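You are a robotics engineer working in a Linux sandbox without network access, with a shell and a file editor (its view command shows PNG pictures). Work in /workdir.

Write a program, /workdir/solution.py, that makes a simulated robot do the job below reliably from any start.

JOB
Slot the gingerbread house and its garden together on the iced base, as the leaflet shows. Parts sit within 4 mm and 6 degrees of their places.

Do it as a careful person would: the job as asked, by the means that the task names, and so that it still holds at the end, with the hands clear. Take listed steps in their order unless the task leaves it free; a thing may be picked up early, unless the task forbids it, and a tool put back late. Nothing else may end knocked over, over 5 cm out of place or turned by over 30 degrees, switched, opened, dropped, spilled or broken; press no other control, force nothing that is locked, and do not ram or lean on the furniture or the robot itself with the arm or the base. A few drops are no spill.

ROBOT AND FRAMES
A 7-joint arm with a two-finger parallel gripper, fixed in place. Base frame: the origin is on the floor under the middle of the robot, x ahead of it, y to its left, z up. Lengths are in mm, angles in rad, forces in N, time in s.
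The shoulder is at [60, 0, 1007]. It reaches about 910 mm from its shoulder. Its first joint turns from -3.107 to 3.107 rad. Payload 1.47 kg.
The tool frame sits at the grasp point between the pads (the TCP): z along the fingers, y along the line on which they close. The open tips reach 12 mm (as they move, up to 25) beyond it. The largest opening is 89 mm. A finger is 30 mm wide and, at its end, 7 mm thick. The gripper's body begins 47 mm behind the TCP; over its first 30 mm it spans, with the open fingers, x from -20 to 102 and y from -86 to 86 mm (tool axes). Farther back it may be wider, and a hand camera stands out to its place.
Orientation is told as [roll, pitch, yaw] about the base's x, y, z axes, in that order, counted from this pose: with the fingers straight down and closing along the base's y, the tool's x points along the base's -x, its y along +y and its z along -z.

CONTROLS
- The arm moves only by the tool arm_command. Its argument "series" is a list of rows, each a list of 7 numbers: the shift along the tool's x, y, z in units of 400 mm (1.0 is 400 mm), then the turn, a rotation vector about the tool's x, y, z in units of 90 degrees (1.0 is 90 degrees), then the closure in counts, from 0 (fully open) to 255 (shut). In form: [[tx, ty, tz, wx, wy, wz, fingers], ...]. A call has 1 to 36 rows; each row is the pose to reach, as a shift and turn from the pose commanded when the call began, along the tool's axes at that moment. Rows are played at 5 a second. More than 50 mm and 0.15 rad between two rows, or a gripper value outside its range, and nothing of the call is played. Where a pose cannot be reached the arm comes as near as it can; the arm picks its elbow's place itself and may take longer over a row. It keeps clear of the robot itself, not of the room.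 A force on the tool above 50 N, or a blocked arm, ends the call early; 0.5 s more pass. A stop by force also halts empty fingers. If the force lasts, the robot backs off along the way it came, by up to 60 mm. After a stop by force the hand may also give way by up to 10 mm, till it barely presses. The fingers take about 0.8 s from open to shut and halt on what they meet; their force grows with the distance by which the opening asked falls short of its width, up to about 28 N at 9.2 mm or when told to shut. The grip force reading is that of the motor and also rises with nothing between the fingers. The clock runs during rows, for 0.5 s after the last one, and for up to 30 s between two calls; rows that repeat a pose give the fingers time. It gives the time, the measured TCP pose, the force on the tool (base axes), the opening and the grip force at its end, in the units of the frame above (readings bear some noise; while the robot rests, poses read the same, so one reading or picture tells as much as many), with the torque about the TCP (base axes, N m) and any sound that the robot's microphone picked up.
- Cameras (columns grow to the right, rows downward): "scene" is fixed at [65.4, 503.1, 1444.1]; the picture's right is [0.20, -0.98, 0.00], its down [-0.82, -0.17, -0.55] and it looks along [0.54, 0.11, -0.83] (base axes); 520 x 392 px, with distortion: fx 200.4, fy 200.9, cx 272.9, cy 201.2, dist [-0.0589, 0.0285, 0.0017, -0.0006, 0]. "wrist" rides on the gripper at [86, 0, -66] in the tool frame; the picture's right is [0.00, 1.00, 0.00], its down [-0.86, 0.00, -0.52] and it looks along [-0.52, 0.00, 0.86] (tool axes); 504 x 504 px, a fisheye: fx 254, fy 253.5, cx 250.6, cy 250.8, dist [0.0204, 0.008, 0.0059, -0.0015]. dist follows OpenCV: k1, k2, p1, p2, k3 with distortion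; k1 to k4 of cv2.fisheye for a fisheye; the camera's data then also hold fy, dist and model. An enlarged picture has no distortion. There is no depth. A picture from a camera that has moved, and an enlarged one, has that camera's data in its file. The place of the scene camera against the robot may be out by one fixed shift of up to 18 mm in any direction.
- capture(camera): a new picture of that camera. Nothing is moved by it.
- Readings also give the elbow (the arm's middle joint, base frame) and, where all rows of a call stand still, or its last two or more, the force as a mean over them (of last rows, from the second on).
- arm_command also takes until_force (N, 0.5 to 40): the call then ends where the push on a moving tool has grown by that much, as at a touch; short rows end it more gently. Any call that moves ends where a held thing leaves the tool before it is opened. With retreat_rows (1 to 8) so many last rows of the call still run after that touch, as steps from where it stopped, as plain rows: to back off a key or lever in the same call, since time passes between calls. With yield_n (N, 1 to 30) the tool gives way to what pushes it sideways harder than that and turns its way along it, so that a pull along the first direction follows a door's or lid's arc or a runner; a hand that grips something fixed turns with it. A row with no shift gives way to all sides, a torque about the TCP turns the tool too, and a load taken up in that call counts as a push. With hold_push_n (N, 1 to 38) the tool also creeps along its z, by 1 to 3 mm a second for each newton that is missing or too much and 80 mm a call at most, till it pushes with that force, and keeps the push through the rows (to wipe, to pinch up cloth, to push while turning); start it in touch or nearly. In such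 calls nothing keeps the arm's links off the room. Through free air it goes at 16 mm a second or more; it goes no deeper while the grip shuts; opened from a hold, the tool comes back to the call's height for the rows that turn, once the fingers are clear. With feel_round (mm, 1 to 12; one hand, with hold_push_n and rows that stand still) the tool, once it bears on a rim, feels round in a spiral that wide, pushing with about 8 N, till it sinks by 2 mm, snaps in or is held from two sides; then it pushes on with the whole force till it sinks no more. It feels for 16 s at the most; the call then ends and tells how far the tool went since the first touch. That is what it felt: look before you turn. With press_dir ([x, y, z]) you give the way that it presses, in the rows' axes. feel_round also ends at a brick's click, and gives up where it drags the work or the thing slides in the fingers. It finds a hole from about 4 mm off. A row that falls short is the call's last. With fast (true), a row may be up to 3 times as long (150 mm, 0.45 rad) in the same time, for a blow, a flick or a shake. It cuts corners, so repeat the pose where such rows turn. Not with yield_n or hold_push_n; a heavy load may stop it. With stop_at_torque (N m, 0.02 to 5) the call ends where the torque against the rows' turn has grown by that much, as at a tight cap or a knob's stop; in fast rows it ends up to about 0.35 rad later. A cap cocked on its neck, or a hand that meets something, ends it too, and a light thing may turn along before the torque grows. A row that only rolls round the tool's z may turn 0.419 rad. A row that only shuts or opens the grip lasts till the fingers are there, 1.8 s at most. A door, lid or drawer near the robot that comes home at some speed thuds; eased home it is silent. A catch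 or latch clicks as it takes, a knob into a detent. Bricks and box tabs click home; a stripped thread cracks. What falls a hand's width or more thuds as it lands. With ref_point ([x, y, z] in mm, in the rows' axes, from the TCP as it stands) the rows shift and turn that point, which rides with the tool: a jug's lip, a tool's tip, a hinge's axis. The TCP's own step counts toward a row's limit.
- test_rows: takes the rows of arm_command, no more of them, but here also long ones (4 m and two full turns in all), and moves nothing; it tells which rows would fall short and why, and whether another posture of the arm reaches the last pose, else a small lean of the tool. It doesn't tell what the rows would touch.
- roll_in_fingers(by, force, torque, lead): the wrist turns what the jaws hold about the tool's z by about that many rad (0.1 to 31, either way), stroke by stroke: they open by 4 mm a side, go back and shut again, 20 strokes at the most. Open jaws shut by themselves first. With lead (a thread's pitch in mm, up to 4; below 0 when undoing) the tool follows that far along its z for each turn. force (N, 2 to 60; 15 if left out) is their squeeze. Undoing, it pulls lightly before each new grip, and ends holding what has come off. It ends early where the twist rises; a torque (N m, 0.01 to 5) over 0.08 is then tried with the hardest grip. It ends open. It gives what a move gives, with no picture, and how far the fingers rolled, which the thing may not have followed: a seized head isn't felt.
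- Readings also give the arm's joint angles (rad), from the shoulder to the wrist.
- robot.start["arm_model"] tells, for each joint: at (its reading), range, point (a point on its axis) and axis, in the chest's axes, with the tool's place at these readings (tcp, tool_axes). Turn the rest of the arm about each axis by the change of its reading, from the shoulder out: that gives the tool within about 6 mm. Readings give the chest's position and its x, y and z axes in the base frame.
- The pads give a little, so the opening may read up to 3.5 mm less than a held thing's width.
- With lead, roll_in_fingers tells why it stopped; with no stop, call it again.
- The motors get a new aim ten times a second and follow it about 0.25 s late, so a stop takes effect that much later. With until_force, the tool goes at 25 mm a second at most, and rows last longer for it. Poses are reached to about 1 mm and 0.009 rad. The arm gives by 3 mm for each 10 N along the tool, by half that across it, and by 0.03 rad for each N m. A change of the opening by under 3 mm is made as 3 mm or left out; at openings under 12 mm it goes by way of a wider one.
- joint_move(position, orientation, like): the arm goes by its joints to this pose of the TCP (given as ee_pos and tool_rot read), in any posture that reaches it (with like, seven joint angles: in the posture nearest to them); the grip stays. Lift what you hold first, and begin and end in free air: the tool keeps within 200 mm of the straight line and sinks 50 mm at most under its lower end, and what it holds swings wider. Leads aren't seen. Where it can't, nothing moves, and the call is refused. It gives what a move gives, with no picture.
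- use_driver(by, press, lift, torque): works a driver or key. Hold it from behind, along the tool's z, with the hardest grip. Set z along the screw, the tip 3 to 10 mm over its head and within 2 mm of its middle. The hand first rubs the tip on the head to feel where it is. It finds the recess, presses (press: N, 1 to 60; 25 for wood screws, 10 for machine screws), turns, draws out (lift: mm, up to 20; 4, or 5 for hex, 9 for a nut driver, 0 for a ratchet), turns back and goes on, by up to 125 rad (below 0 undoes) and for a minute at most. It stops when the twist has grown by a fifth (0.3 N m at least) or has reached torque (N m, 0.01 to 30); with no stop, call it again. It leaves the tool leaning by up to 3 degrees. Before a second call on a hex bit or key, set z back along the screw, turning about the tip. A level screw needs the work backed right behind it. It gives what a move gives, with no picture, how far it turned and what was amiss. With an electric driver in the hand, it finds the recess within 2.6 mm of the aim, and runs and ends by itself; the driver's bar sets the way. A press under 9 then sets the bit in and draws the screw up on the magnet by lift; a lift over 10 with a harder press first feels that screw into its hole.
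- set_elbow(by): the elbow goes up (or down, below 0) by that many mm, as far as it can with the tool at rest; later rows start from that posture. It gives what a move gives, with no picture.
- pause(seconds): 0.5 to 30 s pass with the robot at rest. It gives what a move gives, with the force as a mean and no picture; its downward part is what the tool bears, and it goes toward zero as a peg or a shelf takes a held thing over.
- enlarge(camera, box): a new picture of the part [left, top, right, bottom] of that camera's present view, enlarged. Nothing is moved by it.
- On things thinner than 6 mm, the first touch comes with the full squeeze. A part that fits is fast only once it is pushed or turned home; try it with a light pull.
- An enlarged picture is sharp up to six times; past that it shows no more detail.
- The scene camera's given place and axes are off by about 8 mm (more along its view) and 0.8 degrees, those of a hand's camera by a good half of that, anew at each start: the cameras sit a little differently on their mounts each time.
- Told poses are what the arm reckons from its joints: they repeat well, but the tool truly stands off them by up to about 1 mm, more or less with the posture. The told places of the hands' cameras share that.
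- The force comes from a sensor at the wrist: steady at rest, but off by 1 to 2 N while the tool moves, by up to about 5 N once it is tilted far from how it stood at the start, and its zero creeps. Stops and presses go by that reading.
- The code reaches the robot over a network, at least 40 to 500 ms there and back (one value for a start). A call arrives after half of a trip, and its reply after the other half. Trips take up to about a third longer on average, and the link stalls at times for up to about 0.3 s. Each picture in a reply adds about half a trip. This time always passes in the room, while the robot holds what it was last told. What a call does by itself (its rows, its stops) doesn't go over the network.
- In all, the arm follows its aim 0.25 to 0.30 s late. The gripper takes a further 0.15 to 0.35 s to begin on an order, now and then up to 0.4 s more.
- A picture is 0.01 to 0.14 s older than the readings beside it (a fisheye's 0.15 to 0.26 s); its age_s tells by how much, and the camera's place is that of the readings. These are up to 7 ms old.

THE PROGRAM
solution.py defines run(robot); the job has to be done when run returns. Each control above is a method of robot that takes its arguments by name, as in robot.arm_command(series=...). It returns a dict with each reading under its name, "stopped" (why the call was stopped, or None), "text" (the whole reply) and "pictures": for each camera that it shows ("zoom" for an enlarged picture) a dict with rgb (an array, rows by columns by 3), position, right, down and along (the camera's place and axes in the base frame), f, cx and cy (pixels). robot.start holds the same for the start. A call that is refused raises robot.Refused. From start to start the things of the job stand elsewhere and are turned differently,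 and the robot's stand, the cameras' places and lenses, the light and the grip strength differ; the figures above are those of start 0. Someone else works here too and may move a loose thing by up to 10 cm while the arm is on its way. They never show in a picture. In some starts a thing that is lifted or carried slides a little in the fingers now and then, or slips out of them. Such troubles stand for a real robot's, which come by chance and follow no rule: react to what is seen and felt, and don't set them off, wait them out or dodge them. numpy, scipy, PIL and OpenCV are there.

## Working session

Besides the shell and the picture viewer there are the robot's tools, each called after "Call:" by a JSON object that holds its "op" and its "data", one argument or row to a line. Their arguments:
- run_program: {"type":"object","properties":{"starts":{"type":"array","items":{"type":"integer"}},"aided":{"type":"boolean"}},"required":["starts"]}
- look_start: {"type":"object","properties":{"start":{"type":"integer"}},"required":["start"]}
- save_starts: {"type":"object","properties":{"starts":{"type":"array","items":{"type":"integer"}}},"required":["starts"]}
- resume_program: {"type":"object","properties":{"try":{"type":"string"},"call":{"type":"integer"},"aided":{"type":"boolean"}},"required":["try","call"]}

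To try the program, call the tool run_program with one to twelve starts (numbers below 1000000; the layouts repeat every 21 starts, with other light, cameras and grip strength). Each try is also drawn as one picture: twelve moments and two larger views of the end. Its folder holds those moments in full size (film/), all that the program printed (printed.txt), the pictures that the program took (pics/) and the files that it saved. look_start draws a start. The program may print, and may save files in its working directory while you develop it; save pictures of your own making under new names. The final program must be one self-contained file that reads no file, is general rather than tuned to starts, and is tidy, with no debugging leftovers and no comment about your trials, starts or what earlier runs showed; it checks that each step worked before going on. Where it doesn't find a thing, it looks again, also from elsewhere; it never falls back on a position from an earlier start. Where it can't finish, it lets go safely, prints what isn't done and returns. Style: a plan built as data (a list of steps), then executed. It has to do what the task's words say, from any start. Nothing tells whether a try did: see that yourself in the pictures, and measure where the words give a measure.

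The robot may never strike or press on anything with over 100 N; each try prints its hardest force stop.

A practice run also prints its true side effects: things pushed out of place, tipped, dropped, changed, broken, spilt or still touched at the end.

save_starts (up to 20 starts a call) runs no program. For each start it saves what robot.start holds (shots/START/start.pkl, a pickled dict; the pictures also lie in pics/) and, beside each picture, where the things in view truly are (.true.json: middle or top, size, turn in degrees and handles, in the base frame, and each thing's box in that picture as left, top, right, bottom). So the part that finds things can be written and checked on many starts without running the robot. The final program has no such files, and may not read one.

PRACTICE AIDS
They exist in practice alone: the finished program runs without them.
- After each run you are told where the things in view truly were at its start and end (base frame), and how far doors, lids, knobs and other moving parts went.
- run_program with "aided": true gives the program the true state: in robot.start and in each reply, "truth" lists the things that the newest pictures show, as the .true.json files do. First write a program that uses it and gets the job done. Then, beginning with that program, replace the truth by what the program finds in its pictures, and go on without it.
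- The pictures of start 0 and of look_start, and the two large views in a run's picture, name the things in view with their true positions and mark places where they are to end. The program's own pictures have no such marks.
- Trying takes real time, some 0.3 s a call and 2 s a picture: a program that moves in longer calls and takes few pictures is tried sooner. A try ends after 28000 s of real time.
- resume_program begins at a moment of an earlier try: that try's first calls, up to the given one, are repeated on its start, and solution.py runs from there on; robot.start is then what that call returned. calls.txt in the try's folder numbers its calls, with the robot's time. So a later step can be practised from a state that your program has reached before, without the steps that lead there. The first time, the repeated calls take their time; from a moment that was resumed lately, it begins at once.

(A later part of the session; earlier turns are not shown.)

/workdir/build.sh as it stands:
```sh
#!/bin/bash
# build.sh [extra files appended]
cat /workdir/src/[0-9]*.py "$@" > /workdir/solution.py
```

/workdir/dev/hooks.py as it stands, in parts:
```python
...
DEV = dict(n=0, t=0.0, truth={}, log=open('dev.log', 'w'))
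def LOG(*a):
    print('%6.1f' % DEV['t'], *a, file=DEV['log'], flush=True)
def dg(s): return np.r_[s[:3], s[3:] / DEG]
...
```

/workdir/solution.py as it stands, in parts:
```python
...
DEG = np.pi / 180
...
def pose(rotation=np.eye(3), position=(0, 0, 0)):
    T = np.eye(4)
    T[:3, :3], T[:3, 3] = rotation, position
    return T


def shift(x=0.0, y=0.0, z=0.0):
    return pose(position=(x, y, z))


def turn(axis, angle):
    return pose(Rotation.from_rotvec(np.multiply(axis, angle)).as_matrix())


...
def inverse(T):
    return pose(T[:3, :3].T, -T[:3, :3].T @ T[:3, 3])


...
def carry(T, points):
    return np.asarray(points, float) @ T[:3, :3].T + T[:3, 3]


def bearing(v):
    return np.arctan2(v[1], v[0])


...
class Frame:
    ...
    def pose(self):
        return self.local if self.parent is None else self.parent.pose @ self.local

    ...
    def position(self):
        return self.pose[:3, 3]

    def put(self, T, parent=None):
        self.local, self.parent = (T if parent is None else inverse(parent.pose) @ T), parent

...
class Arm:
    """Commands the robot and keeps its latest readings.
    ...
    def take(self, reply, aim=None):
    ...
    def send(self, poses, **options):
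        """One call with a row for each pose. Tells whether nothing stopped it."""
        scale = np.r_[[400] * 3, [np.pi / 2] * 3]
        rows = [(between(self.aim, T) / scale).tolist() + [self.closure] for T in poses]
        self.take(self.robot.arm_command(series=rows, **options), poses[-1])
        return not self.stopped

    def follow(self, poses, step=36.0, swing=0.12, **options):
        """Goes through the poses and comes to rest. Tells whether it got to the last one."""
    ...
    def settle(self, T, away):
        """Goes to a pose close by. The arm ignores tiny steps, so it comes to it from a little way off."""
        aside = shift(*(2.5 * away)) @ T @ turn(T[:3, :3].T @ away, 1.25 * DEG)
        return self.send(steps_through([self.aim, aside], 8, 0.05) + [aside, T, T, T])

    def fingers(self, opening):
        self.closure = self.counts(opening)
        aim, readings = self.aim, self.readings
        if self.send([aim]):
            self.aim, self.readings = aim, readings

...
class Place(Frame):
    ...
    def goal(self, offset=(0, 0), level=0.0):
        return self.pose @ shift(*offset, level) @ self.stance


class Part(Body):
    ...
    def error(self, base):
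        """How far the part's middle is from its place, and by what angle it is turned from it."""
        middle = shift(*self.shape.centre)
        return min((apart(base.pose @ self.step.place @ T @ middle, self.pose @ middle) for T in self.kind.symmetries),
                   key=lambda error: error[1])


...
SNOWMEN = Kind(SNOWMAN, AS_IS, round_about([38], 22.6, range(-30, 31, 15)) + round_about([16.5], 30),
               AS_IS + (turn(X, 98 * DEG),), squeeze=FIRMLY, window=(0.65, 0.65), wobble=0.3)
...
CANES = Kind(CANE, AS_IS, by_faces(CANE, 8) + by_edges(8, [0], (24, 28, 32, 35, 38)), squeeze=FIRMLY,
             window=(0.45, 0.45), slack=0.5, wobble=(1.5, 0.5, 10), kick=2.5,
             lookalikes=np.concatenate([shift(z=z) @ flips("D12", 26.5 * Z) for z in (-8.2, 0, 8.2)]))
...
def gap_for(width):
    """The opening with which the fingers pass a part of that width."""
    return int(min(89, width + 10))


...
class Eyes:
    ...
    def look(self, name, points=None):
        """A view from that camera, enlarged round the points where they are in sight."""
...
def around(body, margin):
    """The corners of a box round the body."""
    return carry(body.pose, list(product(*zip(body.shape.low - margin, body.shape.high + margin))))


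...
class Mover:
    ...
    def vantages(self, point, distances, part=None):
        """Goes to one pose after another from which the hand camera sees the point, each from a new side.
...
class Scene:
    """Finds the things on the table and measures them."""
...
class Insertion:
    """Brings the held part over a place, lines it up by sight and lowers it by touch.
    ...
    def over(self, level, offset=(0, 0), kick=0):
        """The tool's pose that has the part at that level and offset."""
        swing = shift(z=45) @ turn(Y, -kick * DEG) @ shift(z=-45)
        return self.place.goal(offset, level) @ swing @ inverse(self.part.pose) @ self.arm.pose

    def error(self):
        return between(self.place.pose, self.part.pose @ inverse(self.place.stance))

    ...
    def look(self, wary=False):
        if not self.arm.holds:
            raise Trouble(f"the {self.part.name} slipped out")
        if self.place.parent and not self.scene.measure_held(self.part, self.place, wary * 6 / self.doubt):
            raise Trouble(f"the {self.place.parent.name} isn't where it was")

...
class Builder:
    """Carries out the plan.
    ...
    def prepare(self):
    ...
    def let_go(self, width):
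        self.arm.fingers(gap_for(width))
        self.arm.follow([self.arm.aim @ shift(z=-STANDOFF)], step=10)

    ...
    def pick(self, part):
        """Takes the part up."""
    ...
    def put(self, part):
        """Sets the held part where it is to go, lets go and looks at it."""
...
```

View /workdir/v/a.png

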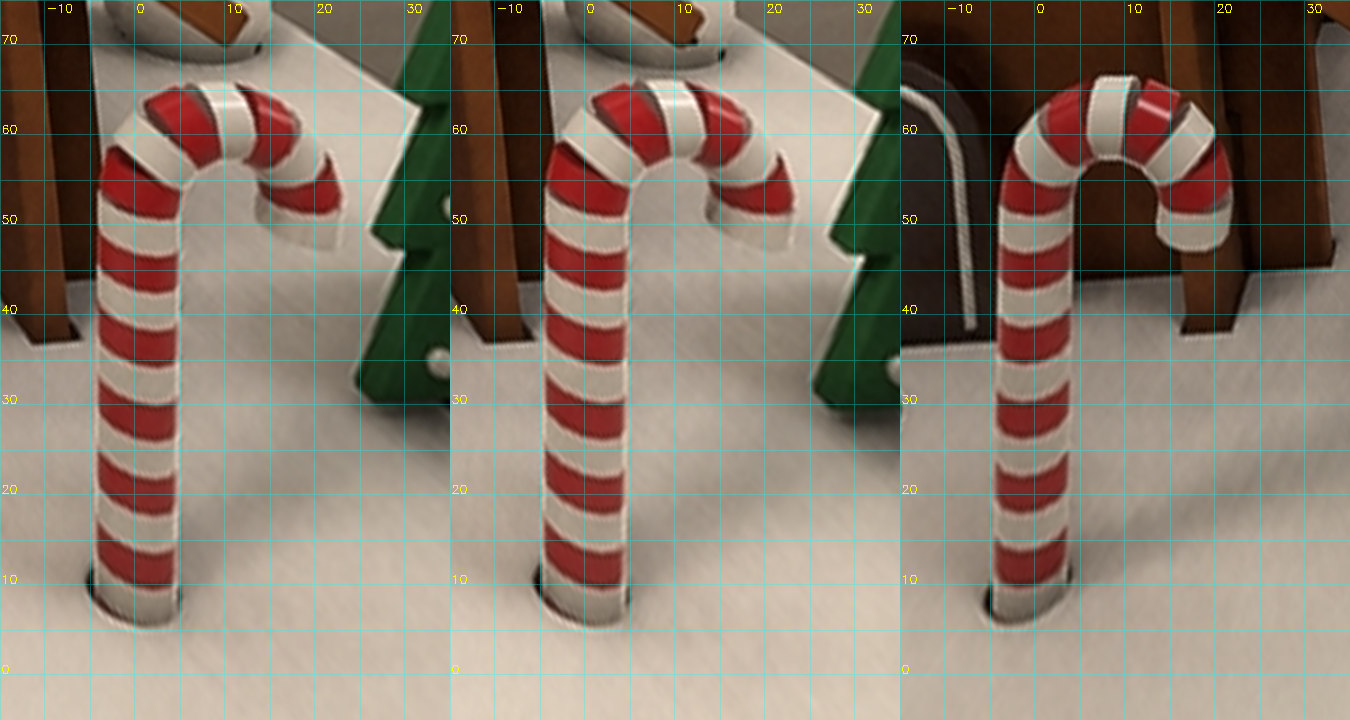

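```bash
cd /workdir && cat >> dev/hooks.py <<'E'

class _TimeUp(BaseException): pass
DEV['limit'] = 2300
_take3 = Arm.take
def _take4(self, reply, aim=None):
    _take3(self, reply, aim)
    if DEV['t'] > DEV['limit'] + (STATE['t'] if 'STATE' in globals() and 't' in STATE else 0): raise _TimeUp()
Arm.take = _take4
_run3 = run
def run(robot):
    try: _run3(robot)
    except _TimeUp: LOG('TIME UP'); print('TIME UP')
E
cat > dev/x20.py <<'E'

def _tr(self, p):
    self.scene.eyes.look('wrist', around(p, 20))
    c = carry(self.base.pose @ p.step.place, p.shape.centre)
    ts = [x for x in DEV['truth'] if 'cane' in x['name'] and np.linalg.norm(np.array(x['centre']) - c) < 20]
    if not ts: return None, 'unseen'
    x = ts[0]; G = self.base.pose @ p.step.place
    return x['tilt'], '%s y%.0f t%s' % ((carry(inverse(G), x['centre']) - p.shape.centre).round(1), (x['yaw'] - bearing(G[:, 0]) / DEG + 90) % 180 - 90, x['tilt'])
def _bench(self):
    self.prepare(); arm = self.arm; CANES.kick = 0; CANES.pinches = CANES.pinches
    def tilted(ins, level, off, deg, z):
        return ins.place.goal(off, level) @ shift(z=z) @ turn(Y, deg * DEG) @ shift(z=-z) @ inverse(ins.part.pose) @ arm.pose
    def A(ins, o, L): pass
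    def B(ins, o, L): arm.send([ins.over(L, o + (1.5, 0))] * 4)
    def C(ins, o, L): arm.send([ins.over(L, o + (3, 0))] * 4)
    def D(ins, o, L):
        arm.send([ins.over(L + 2.5, o)] * 2 + [ins.over(L + 2.5, o + (1.5, 0))] * 3)
        arm.follow([ins.over(L - 2, o + (1.5, 0))], step=0.9, until_force=3)
    def E(ins, o, L): arm.send([ins.over(L - 1.5, o + (1.5, 0))] * 4)
    def F(ins, o, L): arm.send([tilted(ins, L, o + (1.2, 0), -3, 0)] * 4)
    def G(ins, o, L): arm.send([ins.over(L + 2, o)] * 2 + [tilted(ins, L + 2, o + (1.2, 0), -5, 0)] * 3 + [tilted(ins, L - 1, o + (1.2, 0), -5, 0)] * 3)
    def H(ins, o, L): arm.send([ins.over(L - 1.5, o)] * 3 + [ins.over(L - 1.5, o + (2.5, 0))] * 3)
    V = [A, B, C, D, E, F, G, H]
    k0 = int(abs(self.base.position[0]) * 7) % 8
    for n, p in enumerate(self.scene.parts[13:15]):
        self.pick(p)
        for j in range(4):
            v = V[(k0 + 4 * n + j) % 8]
            ins = Insertion(self.scene, p); ins.run()
            e = ins.error(); T0 = ins.over(0); f0 = arm.wrench[0].copy()
            v(ins, e[:2], e[2]); e2 = ins.error(); f = (arm.wrench[0] - f0) @ ins.place.pose[:3, :3]
            arm.fingers(gap_for(8))
            out = []
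            for w in (0, 3, 15):
                if w: arm.robot.pause(seconds=w)
                t, s = _tr(self, p); out.append(s)
            LOG('BENCH', v.__name__, dg(e).round(1), '>', dg(e2)[[0, 2, 4]].round(1), 'F', f.round(1), '|', ' | '.join(out))
            if j == 3: break
            G0 = ins.place.goal(); lean = G0 @ shift(z=4.5) @ turn(Y, (t or 0) * 0.93 * DEG) @ shift(z=-4.5) @ inverse(G0)
            arm.settle(lean @ T0, Z); arm.fingers(0)
            arm.follow([T0, shift(z=24) @ T0], step=3, swing=0.03)
        p.put(ins.place.goal(), self.base); self.let_go(8)
    for k in range(8):
        arm.robot.pause(seconds=30); arm.take(arm.robot.pause(seconds=0.5))
        if k == 0:
            for _ in self.mover.vantages(carry(self.base.pose, [0, -58, 30]), [250]): pass
        LOG('LATER', [_tr(self, p)[1] for p in self.scene.parts[13:15]])
Builder.build = _bench
Builder.draw_rack_near = lambda s: None
_find = Scene.find
Scene.find = lambda s, p, v=(): None if p.kind is SNOWMEN else _find(s, p, v)
DEV['limit'] = 900
E
./build.sh dev/hooks.py dev/x20.py; python3 -c "import ast;ast.parse(open('solution.py').read())"
```

```text
(no output)
```

Call:
{"op": "run_program", "data": {
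  "starts": [0,1,3,5,6,7],
  "aided": true
}}

```text
start 0: the program ran to its end; ended at 797 s after 258 calls; force stops 0; side effects: none; picture: runs/033_start0/film.png
truly, at the start (base frame, mm): iced house base middle [436.0, 403.0, 750.0], turned -50.0 degrees; gingerbread side wall middle [181.0, 676.0, 780.0], turned -47.0 degrees; gingerbread gable middle [225.0, 717.0, 803.0], turned -47.0 degrees; dark tree half middle [114.0, 660.0, 782.0], turned -47.0 degrees; light tree half middle [205.0, 562.0, 787.0], turned -47.0 degrees; gingerbread fence middle [93.0, 595.0, 767.0], turned -47.0 degrees; gingerbread roof panel middle [646.0, 259.0, 772.0], turned -46.0 degrees; candy cane middle [550.0, 196.0, 782.0], turned -46.0 degrees; gingerbread side wall middle [271.0, 580.0, 780.0], turned -47.0 degrees; gingerbread gable middle [314.0, 621.0, 803.0], turned -47.0 degrees; dark tree half middle [159.0, 612.0, 782.0], turned -47.0 degrees; light tree half middle [250.0, 514.0, 787.0], turned -47.0 degrees; gingerbread fence middle [183.0, 498.0, 767.0], turned -47.0 degrees; gingerbread roof panel middle [736.0, 167.0, 772.0], turned -46.0 degrees; candy cane middle [592.0, 153.0, 782.0], turned -46.0 degrees; chocolate door middle [97.0, 509.0, 773.0], turned -47.0 degrees
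truly, at the end (base frame, mm): iced house base middle [435.0, 403.0, 750.0], turned -50.0 degrees; gingerbread side wall middle [181.0, 676.0, 780.0], turned -47.0 degrees; gingerbread gable middle [225.0, 717.0, 803.0], turned -47.0 degrees; dark tree half middle [114.0, 660.0, 782.0], turned -47.0 degrees; light tree half middle [205.0, 562.0, 787.0], turned -47.0 degrees; gingerbread fence middle [93.0, 595.0, 767.0], turned -47.0 degrees; gingerbread roof panel middle [646.0, 259.0, 772.0], turned -46.0 degrees; candy cane middle [362.0, 401.0, 784.0], turned 133.0 degrees; gingerbread side wall middle [271.0, 580.0, 780.0], turned -47.0 degrees; gingerbread gable middle [314.0, 621.0, 803.0], turned -47.0 degrees; dark tree half middle [159.0, 612.0, 782.0], turned -47.0 degrees; light tree half middle [250.0, 514.0, 787.0], turned -47.0 degrees; gingerbread fence middle [183.0, 498.0, 767.0], turned -47.0 degrees; gingerbread roof panel middle [735.0, 167.0, 772.0], turned -46.0 degrees; candy cane middle [420.0, 332.0, 784.0], turned -51.0 degrees; chocolate door middle [97.0, 509.0, 773.0], turned -47.0 degrees
Not in place: left side wall, right side wall, door, back gable, front gable, snowman, left roof panel, right roof panel, chimney, left dark tree half, right dark tree half, left light tree half, right light tree half, left fence, right fence.

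start 1: the program ran to its end; ended at 769 s after 264 calls; force stops 0; side effects: none; picture: runs/033_start1/film.png
truly, at the start (base frame, mm): iced house base middle [456.0, 467.0, 750.0], turned -39.0 degrees; gingerbread side wall middle [180.0, 752.0, 780.0], turned -38.0 degrees; gingerbread gable middle [216.0, 800.0, 803.0], turned -38.0 degrees; dark tree half middle [116.0, 725.0, 782.0], turned -38.0 degrees; light tree half middle [222.0, 644.0, 787.0], turned -38.0 degrees; gingerbread fence middle [106.0, 657.0, 767.0], turned -38.0 degrees; gingerbread roof panel middle [639.0, 290.0, 772.0], turned -43.0 degrees; candy cane middle [546.0, 221.0, 782.0], turned -43.0 degrees; gingerbread side wall middle [284.0, 672.0, 780.0], turned -38.0 degrees; gingerbread gable middle [321.0, 719.0, 803.0], turned -38.0 degrees; dark tree half middle [168.0, 685.0, 782.0], turned -38.0 degrees; light tree half middle [274.0, 603.0, 787.0], turned -38.0 degrees; gingerbread fence middle [211.0, 577.0, 767.0], turned -38.0 degrees; gingerbread roof panel middle [733.0, 203.0, 772.0], turned -43.0 degrees; candy cane middle [590.0, 181.0, 782.0], turned -43.0 degrees; chocolate door middle [125.0, 573.0, 773.0], turned -38.0 degrees
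truly, at the end (base frame, mm): iced house base middle [456.0, 467.0, 750.0], turned -39.0 degrees; gingerbread side wall middle [180.0, 752.0, 780.0], turned -38.0 degrees; gingerbread gable middle [216.0, 800.0, 803.0], turned -38.0 degrees; dark tree half middle [116.0, 725.0, 782.0], turned -38.0 degrees; light tree half middle [222.0, 644.0, 787.0], turned -38.0 degrees; gingerbread fence middle [106.0, 657.0, 767.0], turned -38.0 degrees; gingerbread roof panel middle [639.0, 290.0, 772.0], turned -43.0 degrees; candy cane middle [385.0, 452.0, 784.0], turned 140.0 degrees; gingerbread side wall middle [284.0, 672.0, 780.0], turned -38.0 degrees; gingerbread gable middle [321.0, 719.0, 803.0], turned -38.0 degrees; dark tree half middle [168.0, 685.0, 782.0], turned -38.0 degrees; light tree half middle [274.0, 603.0, 787.0], turned -38.0 degrees; gingerbread fence middle [211.0, 577.0, 767.0], turned -38.0 degrees; gingerbread roof panel middle [733.0, 203.0, 772.0], turned -43.0 degrees; candy cane middle [454.0, 394.0, 784.0], turned -39.0 degrees; chocolate door middle [125.0, 573.0, 773.0], turned -38.0 degrees
Not in place: left side wall, right side wall, door, back gable, front gable, snowman, left roof panel, right roof panel, chimney, left dark tree half, right dark tree half, left light tree half, right light tree half, left fence, right fence.

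start 3: the program ran to its end; ended at 892 s after 349 calls; force stops 0; side effects: none; picture: runs/033_start3/film.png
truly, at the start (base frame, mm): iced house base middle [429.0, 365.0, 750.0], turned -51.0 degrees; gingerbread side wall middle [227.0, 728.0, 780.0], turned -42.0 degrees; gingerbread gable middle [267.0, 773.0, 803.0], turned -42.0 degrees; dark tree half middle [162.0, 706.0, 782.0], turned -42.0 degrees; light tree half middle [261.0, 617.0, 787.0], turned -42.0 degrees; gingerbread fence middle [147.0, 639.0, 767.0], turned -42.0 degrees; gingerbread roof panel middle [668.0, 253.0, 772.0], turned -43.0 degrees; candy cane middle [575.0, 185.0, 782.0], turned -43.0 degrees; gingerbread side wall middle [325.0, 640.0, 780.0], turned -42.0 degrees; gingerbread gable middle [365.0, 684.0, 803.0], turned -42.0 degrees; dark tree half middle [211.0, 662.0, 782.0], turned -42.0 degrees; light tree half middle [310.0, 573.0, 787.0], turned -42.0 degrees; gingerbread fence middle [245.0, 551.0, 767.0], turned -42.0 degrees; gingerbread roof panel middle [762.0, 166.0, 772.0], turned -43.0 degrees; candy cane middle [619.0, 144.0, 782.0], turned -43.0 degrees; chocolate door middle [159.0, 554.0, 773.0], turned -42.0 degrees
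truly, at the end (base frame, mm): iced house base middle [428.0, 365.0, 750.0], turned -51.0 degrees; gingerbread side wall middle [227.0, 728.0, 780.0], turned -42.0 degrees; gingerbread gable middle [267.0, 773.0, 803.0], turned -42.0 degrees; dark tree half middle [162.0, 706.0, 782.0], turned -42.0 degrees; light tree half middle [261.0, 617.0, 787.0], turned -42.0 degrees; gingerbread fence middle [147.0, 639.0, 767.0], turned -42.0 degrees; gingerbread roof panel middle [668.0, 252.0, 772.0], turned -43.0 degrees; candy cane middle [354.0, 364.0, 784.0], turned 131.0 degrees; gingerbread side wall middle [325.0, 640.0, 780.0], turned -42.0 degrees; gingerbread gable middle [365.0, 684.0, 803.0], turned -42.0 degrees; dark tree half middle [211.0, 662.0, 782.0], turned -42.0 degrees; light tree half middle [310.0, 573.0, 787.0], turned -42.0 degrees; gingerbread fence middle [245.0, 551.0, 767.0], turned -42.0 degrees; gingerbread roof panel middle [761.0, 165.0, 772.0], turned -43.0 degrees; candy cane middle [411.0, 293.0, 784.0], turned -51.0 degrees; chocolate door middle [159.0, 554.0, 773.0], turned -42.0 degrees
Not in place: left side wall, right side wall, door, back gable, front gable, snowman, left roof panel, right roof panel, chimney, left dark tree half, right dark tree half, left light tree half, right light tree half, left fence, right fence.

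start 5: the program ran to its end; ended at 753 s after 265 calls; force stops 0; side effects: none; picture: runs/033_start5/film.png
truly, at the start (base frame, mm): iced house base middle [510.0, 115.0, 750.0], turned -90.0 degrees; gingerbread side wall middle [594.0, 493.0, 780.0], turned -100.0 degrees; gingerbread gable middle [653.0, 482.0, 803.0], turned -100.0 degrees; dark tree half middle [542.0, 538.0, 782.0], turned -101.0 degrees; light tree half middle [517.0, 406.0, 787.0], turned -100.0 degrees; gingerbread fence middle [476.0, 515.0, 767.0], turned -100.0 degrees; gingerbread roof panel middle [520.0, -117.0, 772.0], turned -89.0 degrees; candy cane middle [406.0, -98.0, 782.0], turned -89.0 degrees; gingerbread side wall middle [570.0, 364.0, 780.0], turned -100.0 degrees; gingerbread gable middle [629.0, 353.0, 803.0], turned -100.0 degrees; dark tree half middle [530.0, 473.0, 782.0], turned -100.0 degrees; light tree half middle [505.0, 341.0, 787.0], turned -100.0 degrees; gingerbread fence middle [452.0, 385.0, 767.0], turned -100.0 degrees; gingerbread roof panel middle [523.0, -245.0, 772.0], turned -89.0 degrees; candy cane middle [408.0, -158.0, 782.0], turned -89.0 degrees; chocolate door middle [410.0, 460.0, 773.0], turned -100.0 degrees
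truly, at the end (base frame, mm): iced house base middle [510.0, 115.0, 750.0], turned -90.0 degrees; gingerbread side wall middle [594.0, 493.0, 780.0], turned -100.0 degrees; gingerbread gable middle [653.0, 482.0, 803.0], turned -100.0 degrees; dark tree half middle [542.0, 538.0, 782.0], turned -101.0 degrees; light tree half middle [517.0, 406.0, 787.0], turned -100.0 degrees; gingerbread fence middle [476.0, 515.0, 767.0], turned -100.0 degrees; gingerbread roof panel middle [520.0, -117.0, 772.0], turned -89.0 degrees; candy cane middle [453.0, 161.0, 784.0], turned 92.0 degrees; gingerbread side wall middle [570.0, 364.0, 780.0], turned -100.0 degrees; gingerbread gable middle [629.0, 353.0, 803.0], turned -100.0 degrees; dark tree half middle [530.0, 473.0, 782.0], turned -100.0 degrees; light tree half middle [505.0, 341.0, 787.0], turned -100.0 degrees; gingerbread fence middle [452.0, 385.0, 767.0], turned -100.0 degrees; gingerbread roof panel middle [523.0, -245.0, 772.0], turned -89.0 degrees; candy cane middle [452.0, 71.0, 784.0], turned -90.0 degrees; chocolate door middle [410.0, 460.0, 773.0], turned -100.0 degrees
Not in place: left side wall, right side wall, door, back gable, front gable, snowman, left roof panel, right roof panel, chimney, left dark tree half, right dark tree half, left light tree half, right light tree half, left fence, right fence.

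start 6: the program ran to its end; ended at 483 s after 269 calls; force stops 0; side effects: none; picture: runs/033_start6/film.png
truly, at the start (base frame, mm): iced house base middle [473.0, 120.0, 750.0], turned 180.0 degrees; gingerbread side wall middle [635.0, 463.0, 780.0], turned -93.0 degrees; gingerbread gable middle [695.0, 460.0, 803.0], turned -93.0 degrees; dark tree half middle [577.0, 500.0, 782.0], turned -93.0 degrees; light tree half middle [570.0, 366.0, 787.0], turned -93.0 degrees; gingerbread fence middle [515.0, 469.0, 767.0], turned -93.0 degrees; gingerbread roof panel middle [519.0, -117.0, 772.0], turned -94.0 degrees; candy cane middle [408.0, -87.0, 782.0], turned -94.0 degrees; gingerbread side wall middle [628.0, 331.0, 780.0], turned -93.0 degrees; gingerbread gable middle [688.0, 328.0, 803.0], turned -93.0 degrees; dark tree half middle [574.0, 434.0, 782.0], turned -93.0 degrees; light tree half middle [566.0, 300.0, 787.0], turned -93.0 degrees; gingerbread fence middle [508.0, 338.0, 767.0], turned -93.0 degrees; gingerbread roof panel middle [510.0, -245.0, 772.0], turned -94.0 degrees; candy cane middle [404.0, -147.0, 782.0], turned -94.0 degrees; chocolate door middle [457.0, 407.0, 773.0], turned -93.0 degrees
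truly, at the end (base frame, mm): iced house base middle [473.0, 120.0, 750.0], turned 180.0 degrees; gingerbread side wall middle [635.0, 463.0, 780.0], turned -93.0 degrees; gingerbread gable middle [695.0, 460.0, 803.0], turned -93.0 degrees; dark tree half middle [577.0, 500.0, 782.0], turned -93.0 degrees; light tree half middle [570.0, 366.0, 787.0], turned -93.0 degrees; gingerbread fence middle [515.0, 469.0, 767.0], turned -93.0 degrees; gingerbread roof panel middle [519.0, -117.0, 772.0], turned -94.0 degrees; candy cane middle [518.0, 179.0, 784.0], turned -1.0 degrees; gingerbread side wall middle [628.0, 331.0, 780.0], turned -93.0 degrees; gingerbread gable middle [688.0, 328.0, 803.0], turned -93.0 degrees; dark tree half middle [574.0, 434.0, 782.0], turned -93.0 degrees; light tree half middle [566.0, 300.0, 787.0], turned -93.0 degrees; gingerbread fence middle [508.0, 338.0, 767.0], turned -93.0 degrees; gingerbread roof panel middle [510.0, -245.0, 772.0], turned -94.0 degrees; candy cane middle [400.0, 179.0, 768.0], turned -166.0 degrees; chocolate door middle [457.0, 407.0, 773.0], turned -93.0 degrees
Stopped: the right candy cane slipped out.
Not in place: left side wall, right side wall, door, back gable, front gable, snowman, left roof panel, right roof panel, chimney, left dark tree half, right dark tree half, left light tree half, right light tree half, right candy cane, left fence, right fence.

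start 7: the program ran to its end; ended at 743 s after 261 calls; force stops 0; side effects: none; picture: runs/033_start7/film.png
truly, at the start (base frame, mm): iced house base middle [448.0, 396.0, 750.0], turned -40.0 degrees; gingerbread side wall middle [159.0, 724.0, 780.0], turned -21.0 degrees; gingerbread gable middle [180.0, 780.0, 803.0], turned -21.0 degrees; dark tree half middle [106.0, 680.0, 782.0], turned -21.0 degrees; light tree half middle [232.0, 633.0, 787.0], turned -21.0 degrees; gingerbread fence middle [117.0, 612.0, 767.0], turned -21.0 degrees; gingerbread roof panel middle [694.0, 230.0, 772.0], turned -48.0 degrees; candy cane middle [595.0, 170.0, 782.0], turned -48.0 degrees; gingerbread side wall middle [283.0, 677.0, 780.0], turned -21.0 degrees; gingerbread gable middle [304.0, 734.0, 803.0], turned -21.0 degrees; dark tree half middle [168.0, 656.0, 782.0], turned -21.0 degrees; light tree half middle [293.0, 609.0, 787.0], turned -21.0 degrees; gingerbread fence middle [240.0, 565.0, 767.0], turned -21.0 degrees; gingerbread roof panel middle [780.0, 134.0, 772.0], turned -48.0 degrees; candy cane middle [635.0, 126.0, 782.0], turned -48.0 degrees; chocolate door middle [159.0, 537.0, 773.0], turned -21.0 degrees
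truly, at the end (base frame, mm): iced house base middle [449.0, 395.0, 750.0], turned -40.0 degrees; gingerbread side wall middle [159.0, 724.0, 780.0], turned -21.0 degrees; gingerbread gable middle [180.0, 780.0, 803.0], turned -21.0 degrees; dark tree half middle [106.0, 680.0, 782.0], turned -21.0 degrees; light tree half middle [232.0, 633.0, 787.0], turned -21.0 degrees; gingerbread fence middle [117.0, 612.0, 767.0], turned -21.0 degrees; gingerbread roof panel middle [694.0, 229.0, 772.0], turned -48.0 degrees; candy cane middle [376.0, 379.0, 784.0], turned 142.0 degrees; gingerbread side wall middle [283.0, 677.0, 780.0], turned -21.0 degrees; gingerbread gable middle [304.0, 734.0, 803.0], turned -21.0 degrees; dark tree half middle [168.0, 656.0, 782.0], turned -21.0 degrees; light tree half middle [293.0, 609.0, 787.0], turned -21.0 degrees; gingerbread fence middle [240.0, 565.0, 767.0], turned -21.0 degrees; gingerbread roof panel middle [779.0, 134.0, 772.0], turned -48.0 degrees; candy cane middle [446.0, 322.0, 784.0], turned -40.0 degrees; chocolate door middle [159.0, 537.0, 773.0], turned -21.0 degrees
Not in place: left side wall, right side wall, door, back gable, front gable, snowman, left roof panel, right roof panel, chimney, left dark tree half, right dark tree half, left light tree half, right light tree half, left fence, right fence.
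```

```bash
cd /workdir; grep -h BENCH runs/033_*/dev.log | sed -E 's/ +/ /g; s/\[ /[/g' | cut -d' ' -f4- | sort | cut -c1-170; for s in 0 1 3 5 7; do grep LATER runs/033_start$s/dev.log | sed -n '1p;8p' | sed -E 's/ +/ /g'; done
```

```text
A [-0.6 0.2 -1. 0. -0.1 0.3] > [-0.6 -1. -0.1] F [0. 0. 0.] | [0.9 0.8 -0.6] y-0 t6 | [0.9 0.8 -0.6] y-0 t6 | [0.9 0.8 -0.6] y-0 t6
A [0.1 -0.5 -1. -0.3 -0.1 0.1] > [0.1 -1. -0.1] F [0. 0. 0.] | [1.4 0.3 -0.2] y1 t6 | [1.4 0.3 -0.2] y1 t6 | [1.4 0.3 -0.2] y1 t6
A [0.1 0. -2.3 0. -0. 0.3] > [0.1 -2.3 -0. ] F [0. 0. 0.] | [-0.4 -0.2 -1. ] y0 t6 | [-0.4 -0.2 -1. ] y0 t6 | [-0.4 -0.2 -1. ] y0 t6
A [0.1 0.3 -1.5 0.1 -0.1 0. ] > [0.1 -1.5 -0.1] F [0. 0. 0.] | [0.7 -0.1 -0.9] y0 t6 | [0.7 -0.1 -0.9] y0 t6 | [0.7 -0.1 -0.9] y0 t6
A [0.1 0.3 -1.6 -0. 0.2 0.1] > [0.1 -1.6 0.2] F [0. 0. 0.] | [1.8 1. -0.7] y0 t6 | [1.8 1. -0.7] y0 t6 | [1.8 1. -0.7] y0 t6
A [0.4 -0.2 -1.6 -0.1 0. -0. ] > [0.4 -1.6 0. ] F [0. 0. 0.] | [1.4 0. -1.3] y0 t6 | [1.4 0. -1.3] y0 t6 | [1.4 0. -1.3] y0 t6
B [-0. 0.1 0.2 0.1 0.1 0.2] > [0.2 0.3 0.3] F [-2.6 -1. 0.4] | [0.2 0.4 -0.9] y-1 t6 | [0.2 0.4 -0.9] y-1 t6 | [0.2 0.4 -0.9] y-1 t6
B [-0.2 -0.3 -0.7 -0.1 -0. 0. ] > [-0.2 -0.7 0.2] F [-2.2 -0.2 -0.9] | [0.9 1. -0.8] y-0 t6 | [0.9 1. -0.8] y-0 t6 | [0.9 1. -0.8] y-0 t6
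B [-0.2 0.2 -0.8 -0.1 0.2 -0.1] > [0.4 -0.9 0.2] F [-2.5 1.3 -0.4] | [1.1 0.3 -0.4] y-0 t6 | [1.1 0.3 -0.4] y-0 t6 | [1.1 0.3 -0.4] y-0 t6
B [-0.3 0.4 -1.1 0.1 0.1 -0.1] > [0.4 -0.7 0.2] F [-1.1 0.3 -1.9] | [0.9 -0.2 -0.9] y0 t6 | [0.9 -0.2 -0.9] y0 t6 | [0.9 -0.2 -0.9] y0 t6
B [-0.8 0. -1.7 0.1 -0.1 0.3] > [-0.8 -1.6 0.3] F [-2.5 0.2 -1.6] | [1.9 -0.5 -0.6] y0 t6 | [1.9 -0.5 -0.6] y0 t6 | [1.9 -0.5 -0.6] y0 t6
B [0.2 0.2 -0.7 0.2 0.1 0.1] > [0.6 -0.6 0.3] F [-2.7 -0.4 0.1] | [2.2 0.6 -1.3] y0 t6 | [2.2 0.6 -1.3] y0 t6 | [2.2 0.6 -1.3] y0 t6
C [-0.3 -0.1 -0.3 0.1 0.1 -0.1] > [0.3 -0.4 0.4] F [-2.8 0.3 -0.2] | [0.7 -0.1 -0.8] y0 t6 | [0.7 -0.1 -0.8] y0 t6 | [0.7 -0.1 -0.8] y0 t6
C [-0.3 -0.2 -0.9 0. 0.1 -0.2] > [0.3 -0.8 0.4] F [-2.9 -1. 0.2] | [3.4 -0.1 -0.7] y-0 t6 | [3.4 -0.1 -0.7] y-0 t6 | [3.4 -0.1 -0.7] y-0 t6
C [-0.4 -0.5 -0.1 -0.3 0.2 -0. ] > [-0. -0.1 0.3] F [-3.7 1.1 -0.1] | [2.2 -0.6 -1.1] y0 t6 | [2.2 -0.6 -1.1] y0 t6 | [2.2 -0.6 -1.1] y0 t6
C [-0.4 -0.6 -0.6 -0.1 0.4 0.1] > [0.3 -0.6 0.3] F [-4.4 -0.3 0.5] | [0. -0.5 0.5] y0 t1 | [0. -0.5 0.5] y0 t1 | [0. -0.5 0.5] y0 t1
C [0.6 -0.5 -0.9 -0. -0.1 0.1] > [0.9 -0.9 0.2] F [-3.3 -0. 0.1] | [3.3 -1.2 -0.7] y0 t6 | [3.3 -1.2 -0.7] y0 t6 | [3.3 -1.2 -0.7] y0 t6
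C [1.5 -0.7 3.9 -0.4 0.2 -0.3] > [5.1 4.6 -0.3] F [0.3 0. 1.9] | unseen | unseen | unseen
D [-0.2 -0. -0.2 -0. -0.1 0. ] > [0.3 -0.4 0.2] F [-0.9 0.4 -0.4] | [0.7 -0.2 -0.9] y0 t6 | [0.7 -0.2 -0.9] y0 t6 | [0.7 -0.2 -0.9] y0 t6
D [0. -0.6 -0.6 -0.1 0.1 0.3] > [0.5 0.1 0.3] F [-0.3 -0.9 -1.9] | [3.3 0.8 -0.7] y1 t6 | [3.3 0.8 -0.7] y1 t6 | [3.3 0.8 -0.7] y1 t6
D [0.2 0.3 -0.7 -0. -0. 0.1] > [0.5 -0.7 0.2] F [-3.3 0.2 -0.1] | [1.3 0.6 -0.6] y0 t6 | [1.3 0.6 -0.6] y0 t6 | [1.3 0.6 -0.6] y0 t6
D [0.4 -0. 0.3 0.2 -0.1 0.1] > [0.7 -1.9 0. ] F [-0.3 0.1 0.1] | [2.9 0.7 -0.7] y-0 t6 | [2.9 0.7 -0.7] y-0 t6 | [2.9 0.7 -0.7] y-0 t6
D [1.5 1. 3.9 0. 0. -0.3] > [2.6 1.7 0. ] F [-0.5 -0.2 -0.2] | [2.1 0.4 -0.9] y-0 t6 | [2.1 0.4 -0.9] y-0 t6 | [2.1 0.4 -0.9] y-0 t6
E [-0. 0.3 -0.3 -0. -0.1 0.2] > [0.4 -0.5 0.1] F [-1.2 -1. 4.1] | [1.3 -0.3 -0.5] y0 t6 | [1.3 -0.3 -0.5] y0 t6 | [1.3 -0.3 -0.5] y0 t6
E [0.1 -0.3 -0.1 -0. 0.2 -0.3] > [0.2 -0.1 -0.1] F [-2.5 -0.1 1.2] | [3.8 0.3 -0.8] y0 t6 | [3.8 0.3 -0.8] y0 t6 | [3.8 0.3 -0.8] y0 t6
E [0.3 -0.2 -0. -0. 0. -0.3] > [0.4 -0.1 0.2] F [-2.2 0.8 2.9] | [2.1 0.5 -1. ] y1 t6 | [2.1 0.5 -1. ] y1 t6 | [2.1 0.5 -1. ] y1 t6
E [0.3 0.3 -1.1 -0.1 -0.1 -0.1] > [1. -1.3 0.2] F [-1.9 0.5 0.9] | [2. 1. -1.1] y0 t6 | [2. 1. -1.1] y0 t6 | [2. 1. -1.1] y0 t6
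E [0.4 0.2 -0.5 0.1 -0. -0.4] > [0.4 -0.6 0.2] F [-1.6 1.4 4.7] | [4. 1.3 -0.9] y-0 t6 | [4. 1.3 -0.9] y-0 t6 | [4. 1.3 -0.9] y-0 t6
F [-0. 0.6 -0.7 -0.1 0.4 -0. ] > [0.8 -0.7 -3. ] F [-1. -1. -0.8] | [3.9 1.2 -0.8] y1 t6 | [3.9 1.2 -0.8] y1 t6 | [3.9 1.2 -0.8] y1 t6
F [0. 0.1 -0.9 -0.1 -0. 0.1] > [1. -0.9 -2.8] F [-1.1 0.5 0.3] | [2.2 0.6 -1. ] y1 t6 | [2.2 0.6 -1. ] y1 t6 | [2.2 0.6 -1. ] y1 t6
F [0.1 -0.2 -1.2 0.1 -0. 0.1] > [1.3 -1.4 -2.8] F [-0.2 0.6 0.4] | [2.2 1. -0.5] y2 t6 | [2.2 1. -0.5] y2 t6 | [2.2 1. -0.5] y2 t6
F [0.4 0.1 -0.7 0. -0.3 -0.4] > [0.8 -0.4 -2.8] F [-0.8 0.2 0.1] | [1.6 -0.6 -1. ] y0 t6 | [1.6 -0.6 -1. ] y0 t6 | [1.6 -0.6 -1. ] y0 t6
F [0.7 -0.1 -1.3 0. 0. 0.1] > [0.9 -1.3 -2.8] F [-1.5 0.6 1.2] | [3.7 0.2 0. ] y0 t6 | [3.7 0.2 0. ] y0 t6 | [3.7 0.2 0. ] y0 t6
G [-0. -0.5 0. 0.2 0.1 -0.2] > [1. -0.1 -5.1] F [-1.1 1.1 2.4] | [2.2 0.9 -0.5] y1 t6 | [2.2 0.9 -0.5] y1 t6 | [2.2 0.9 -0.5] y1 t6
G [-0.1 -0.1 -1.3 -0.1 0.4 0.1] > [1. -0.9 -4.9] F [-0.6 0.1 1.1] | [0.2 -0.1 -0.8] y1 t6 | [0.2 -0.1 -0.8] y1 t6 | [0.2 -0.1 -0.8] y1 t6
G [-0.2 -0. -0.7 0.1 -0.3 0.1] > [0.7 -0.1 -4.9] F [-0.2 1.2 2.5] | [1.7 -0.5 -0.7] y-1 t6 | [1.7 -0.5 -0.7] y-1 t6 | [1.7 -0.5 -0.7] y-1 t6
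G [-1.3 -0.1 -1.4 -0.3 -0.1 0.1] > [-0.3 -1.9 -4.9] F [-1.1 -0.3 1.2] | [1. 0. -0.5] y-0 t6 | [1. 0. -0.5] y-0 t6 | [1. 0. -0.5] y-0 t6
G [0.1 0. 0.2 -0. 0. -0. ] > [0.7 0.3 -4.9] F [-0.4 1.1 3.3] | [2. -0.8 -0.8] y1 t6 | [2. -0.8 -0.8] y1 t6 | [2. -0.8 -0.8] y1 t6
G [0.2 -0.2 -1.8 0.4 -0.1 0.3] > [0.9 -1.8 -5.1] F [-1.9 -1.1 1.5] | [1.1 0.8 -0.1] y1 t6 | [1.1 0.8 -0.1] y1 t6 | [1.1 0.8 -0.1] y1 t6
H [-0.9 -0.1 -1.3 0.1 -0.2 -0.3] > [-0.2 -1.7 0.3] F [-4. -1. 3.8] | [0.6 0. -0.8] y-0 t6 | [0.6 0. -0.8] y-0 t6 | [0.6 0. -0.8] y-0 t6
H [0. -0.3 -1.1 -0.1 0.2 -0.1] > [0.9 -1.4 0.5] F [-2.3 -0. 0.5] | [1.9 -0.3 -0.5] y0 t6 | [1.9 -0.3 -0.5] y0 t6 | [1.9 -0.3 -0.5] y0 t6
H [0.2 -0.1 -1.2 -0.1 0.2 0.1] > [0.6 -1.3 0.4] F [-2.4 -0.7 2.6] | [2.1 -0.3 -1.3] y1 t6 | [2.1 -0.3 -1.3] y1 t6 | [2.1 -0.3 -1.3] y1 t6
H [0.3 -0. -0.7 -0.2 0.4 -0.1] > [0.5 -0.9 0.2] F [-2.1 2.1 4.6] | [2.2 -1.2 -0.9] y-1 t6 | [2.2 -1.2 -0.9] y-1 t6 | [2.2 -1.2 -0.9] y-1 t6
H [0.3 -0.4 -0. -0. 0.2 -0. ] > [0.3 -0.1 0.5] F [-2.9 0.9 -1.6] | [0.3 -0.3 -0.9] y0 t6 | [0.3 -0.3 -0.9] y0 t6 | [0.3 -0.3 -0.9] y0 t6
H [0.3 0.3 -0.6 0.1 -0.1 0. ] > [0.2 -0.8 0.2] F [-2.3 -1.6 3.9] | [1.3 0.7 -0.4] y1 t6 | [1.3 0.7 -0.4] y1 t6 | [1.3 0.7 -0.4] y1 t6
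 560.9 LATER ['[ 3.8 0.3 -0.8] y3 t6', '[ 0.2 0.4 -0.9] y-1 t6']
 792.7 LATER ['[ 3.8 0.3 -0.8] y3 t6', '[ 0.2 0.4 -0.9] y-1 t6']
 536.4 LATER ['[ 3.3 -1. -0.9] y-1 t6', '[ 0.7 -0.2 -0.9] y0 t6']
 763.5 LATER ['[ 3.3 -1. -0.9] y-1 t6', '[ 0.7 -0.2 -0.9] y0 t6']
 659.5 LATER ['[ 2.8 0.5 -1. ] y2 t6', '[ 2.2 -0.6 -1.1] y0 t6']
 887.3 LATER ['[ 2.8 0.5 -1. ] y2 t6', '[ 2.2 -0.6 -1.1] y0 t6']
 522.2 LATER ['[ 2.6 -0.3 -0.4] y2 t6', '[ 1.3 -0.3 -0.5] y0 t6']
 748.3 LATER ['[ 2.6 -0.3 -0.4] y2 t6', '[ 1.3 -0.3 -0.5] y0 t6']
 514.2 LATER ['[ 3.1 0.7 -0.3] y2 t6', '[ 1.1 0.3 -0.4] y-0 t6']
 738.5 LATER ['[ 3.1 0.7 -0.3] y2 t6', '[ 1.1 0.3 -0.4] y-0 t6']
```

```bash
cd /workdir && ls runs/032_start1 | grep -v fit | head -20; ls runs/032_start1/pics | tail -4; for s in 1 2 3 5 6 7; do echo "== $s"; grep -E "MOVE|examined|INSPECT" runs/032_start$s/dev.log | awk '/MOVE left candy/{on=1} on' | grep -E "MOVE|tilt [5-9]|INSPECT" | sed -E 's/ +/ /g' | cut -c1-110 | tail -12; done
```

```text
calls.txt
dev.log
film
film.png
looks.pkl
pics
printed.txt
solution.py
states.pkl
802_zoom.json
802_zoom.png
804_zoom.json
804_zoom.png
== 1
 930.1 MOVE left candy cane
 982.1 examined True [-0.5 0.1 -0.1 -0.7 5.3 -0.3] TRUE [ 0.3 -0.1 0.5] yaw -0.3 tilt 6
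 994.8 examined True [-0.1 -0.5 -0.4 -1.1 5.2 -2.3] TRUE [0. 0.6 0.7] yaw 1.7 tilt 6
1047.8 examined True [ 1.9 0.5 0.2 -0.1 -1.9 0.3] TRUE [ 1.5 0.6 -1.2] yaw 0.1 tilt 6
1047.8 MOVE right candy cane
1095.2 examined True [ 1.9 -0. -0.2 0.2 -1.8 -0.9] TRUE [-0.4 0.3 -0.7] yaw 1.2 tilt 6
1095.2 MOVE left fence
1143.9 MOVE right fence
1226.8 INSPECT
1279.3 MOVE door
 LOG('MOVE', part.name); r = _move(self, part, *a)
== 2
1316.0 examined True [-0.2 0.6 -0.4 2.1 5.2 2.9] TRUE [-0.3 0. 0.6] yaw -1.5 tilt 6
1316.0 MOVE left candy cane
1357.0 examined True [-0.2 0.5 -0.3 0.1 5. 1.7] TRUE [-1.3 -0.1 0.4] yaw -1.0 tilt 6
1369.1 examined True [-0.2 1. -0.4 0.3 5.3 2. ] TRUE [-1. -0.3 0.6] yaw -1.5 tilt 6
1414.3 examined True [-0.3 -0.1 -0.3 1.3 5.1 0.7] TRUE [-1.3 0.1 0.4] yaw -1.1 tilt 6
1426.6 examined False [ 2.3 0.5 0.7 0.3 -3.4 0.8] TRUE [ 1.9 -0.1 -1.9] yaw -0.1 tilt 6
1439.0 examined False [ 2.3 0.5 0.7 0.3 -3.4 0.8] TRUE [ 1.9 -0.1 -1.9] yaw -0.1 tilt 6
1439.0 MOVE right candy cane
1484.4 examined True [-0.2 -0.3 -0.4 -1.8 5.1 1. ] TRUE [-0.4 -0.4 0.7] yaw -0.2 tilt 6
1540.1 examined True [-0.2 0.3 -0.3 -1. 5.1 -0.7] TRUE [-0.5 -1. 0.5] yaw -0.7 tilt 6
1549.3 examined True [-0.2 0. -0.3 -1. 5.2 -1.5] TRUE [-0.4 -1.2 0.5] yaw 0.3 tilt 6
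1593.2 examined True [-0.2 0.1 -0.3 -0.1 5.1 -0.2] TRUE [-0.4 -0.3 0.5] yaw -0.2 tilt 6
== 3
1278.8 examined True [ 0.1 -0.5 -0.3 -2.1 4.7 -2.3] TRUE [-0.8 0.4 0.6] yaw 1.4 tilt 6
1278.8 MOVE right candy cane
1355.6 examined True [-0.3 0.3 -0.3 -1.3 5.1 0.3] TRUE [-1. 0.1 0.7] yaw -0.1 tilt 6
1368.3 examined True [-0.2 0.7 -0.3 -0.9 5.2 1.2] TRUE [-1.3 -0.2 0.6] yaw -1.1 tilt 6
1418.0 examined True [-0.3 -0.1 -0.3 0.5 5.2 0.1] TRUE [-0.7 0.2 0.7] yaw -0.0 tilt 6
1430.6 examined True [-0.2 0.3 -0.3 1.1 5.2 1.2] TRUE [-1. -0.1 0.6] yaw -1.2 tilt 6
1478.4 examined True [-0.3 0.4 -0.3 -0.7 5.1 0.5] TRUE [-0.8 0.3 0.7] yaw -0.4 tilt 6
1478.4 MOVE left fence
1536.7 MOVE right fence
1593.2 INSPECT
1618.4 MOVE door
 LOG('MOVE', part.name); r = _move(self, part, *a)
== 5
1645.5 examined True [-0.4 -0.4 -0.1 -0.2 5.4 1.1] TRUE [-1.2 -0.5 0.6] yaw -1.4 tilt 6
1657.9 examined True [-0. -0.2 -0.1 -0.1 5.3 2.6] TRUE [-0.9 -1.3 0.7] yaw -2.8 tilt 6
1706.7 examined False [-0. 0. 0. 0. 0. -0.] TRUE [ 0.9 -0.4 -0.7] yaw -0.2 tilt 6
1725.0 examined True [-0. 0.5 -0.2 1.9 5.2 2.3] TRUE [-0.8 -0.6 0.7] yaw -2.5 tilt 6
1772.4 examined True [-0.5 0.2 -0.1 0.5 5.4 1.3] TRUE [-1.2 0.2 0.6] yaw -1.6 tilt 6
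1772.4 MOVE left fence
1845.5 MOVE right fence
1898.0 INSPECT
1912.5 examined False [ 0.3 -0.5 -0.6 0.5 -0.9 1.2] TRUE [-0.7 3.6 1.7] yaw -1.5 tilt 7
1923.8 examined False [ 0.3 -0.5 -0.6 0.5 -0.9 1.2] TRUE [-0.7 3.6 1.7] yaw -1.5 tilt 7
1923.8 MOVE door
 LOG('MOVE', part.name); r = _move(self, part, *a)
== 6
1164.6 MOVE left candy cane
1214.1 MOVE right candy cane
1260.1 examined True [-0.4 0.3 -0.4 0.3 5.2 0.8] TRUE [-0.2 0.2 0.9] yaw -1.1 tilt 6
1266.5 examined True [-0.3 0.5 -0.3 0.6 5.2 2.6] TRUE [0.2 0.2 0.8] yaw -3.0 tilt 6
1309.0 examined True [-0.5 0. -0.4 -0.7 5.2 1.3] TRUE [-0.1 0.7 0.8] yaw -0.7 tilt 6
1317.7 examined True [-0.2 0.2 -0.3 -0.3 4.8 0.8] TRUE [-0.1 1.6 0.7] yaw -0.1 tilt 6
1365.0 examined True [-0.4 -0.1 -0.4 1.2 5.2 0.8] TRUE [-0.1 0.1 0.9] yaw -0.2 tilt 6
1365.0 MOVE left fence
1411.9 MOVE right fence
1453.7 INSPECT
1476.8 MOVE door
 LOG('MOVE', part.name); r = _move(self, part, *a)
== 7
 911.1 examined True [ 3.1 0. 0.5 -0.1 -4.3 -0. ] TRUE [ 0.7 0.5 -3.3] yaw -0.4 tilt 6
 911.1 MOVE right candy cane
 955.9 examined True [-0.6 0.5 -0.2 1. 5.2 0.9] TRUE [-1.3 0.6 -1.2] yaw -0.3 tilt 6
 968.0 examined True [-0.4 1. -0.3 1.7 5.1 2.9] TRUE [-0.8 -0.1 -1. ] yaw -2.4 tilt 6
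1014.8 examined True [-0.7 0.4 -0.1 0.4 5.2 1. ] TRUE [-1.5 0.2 -1.2] yaw -0.4 tilt 6
1026.7 examined True [-0.4 1. -0.4 1.2 5.1 3.2] TRUE [-0.8 -0.3 -1. ] yaw -2.7 tilt 6
1072.1 examined True [-0.6 0.3 -0.2 0.4 5.2 0.6] TRUE [-1.4 0.4 -1.2] yaw -1.0 tilt 6
1072.1 MOVE left fence
1120.7 MOVE right fence
1168.8 INSPECT
1193.5 MOVE door
 LOG('MOVE', part.name); r = _move(self, part, *a)
```

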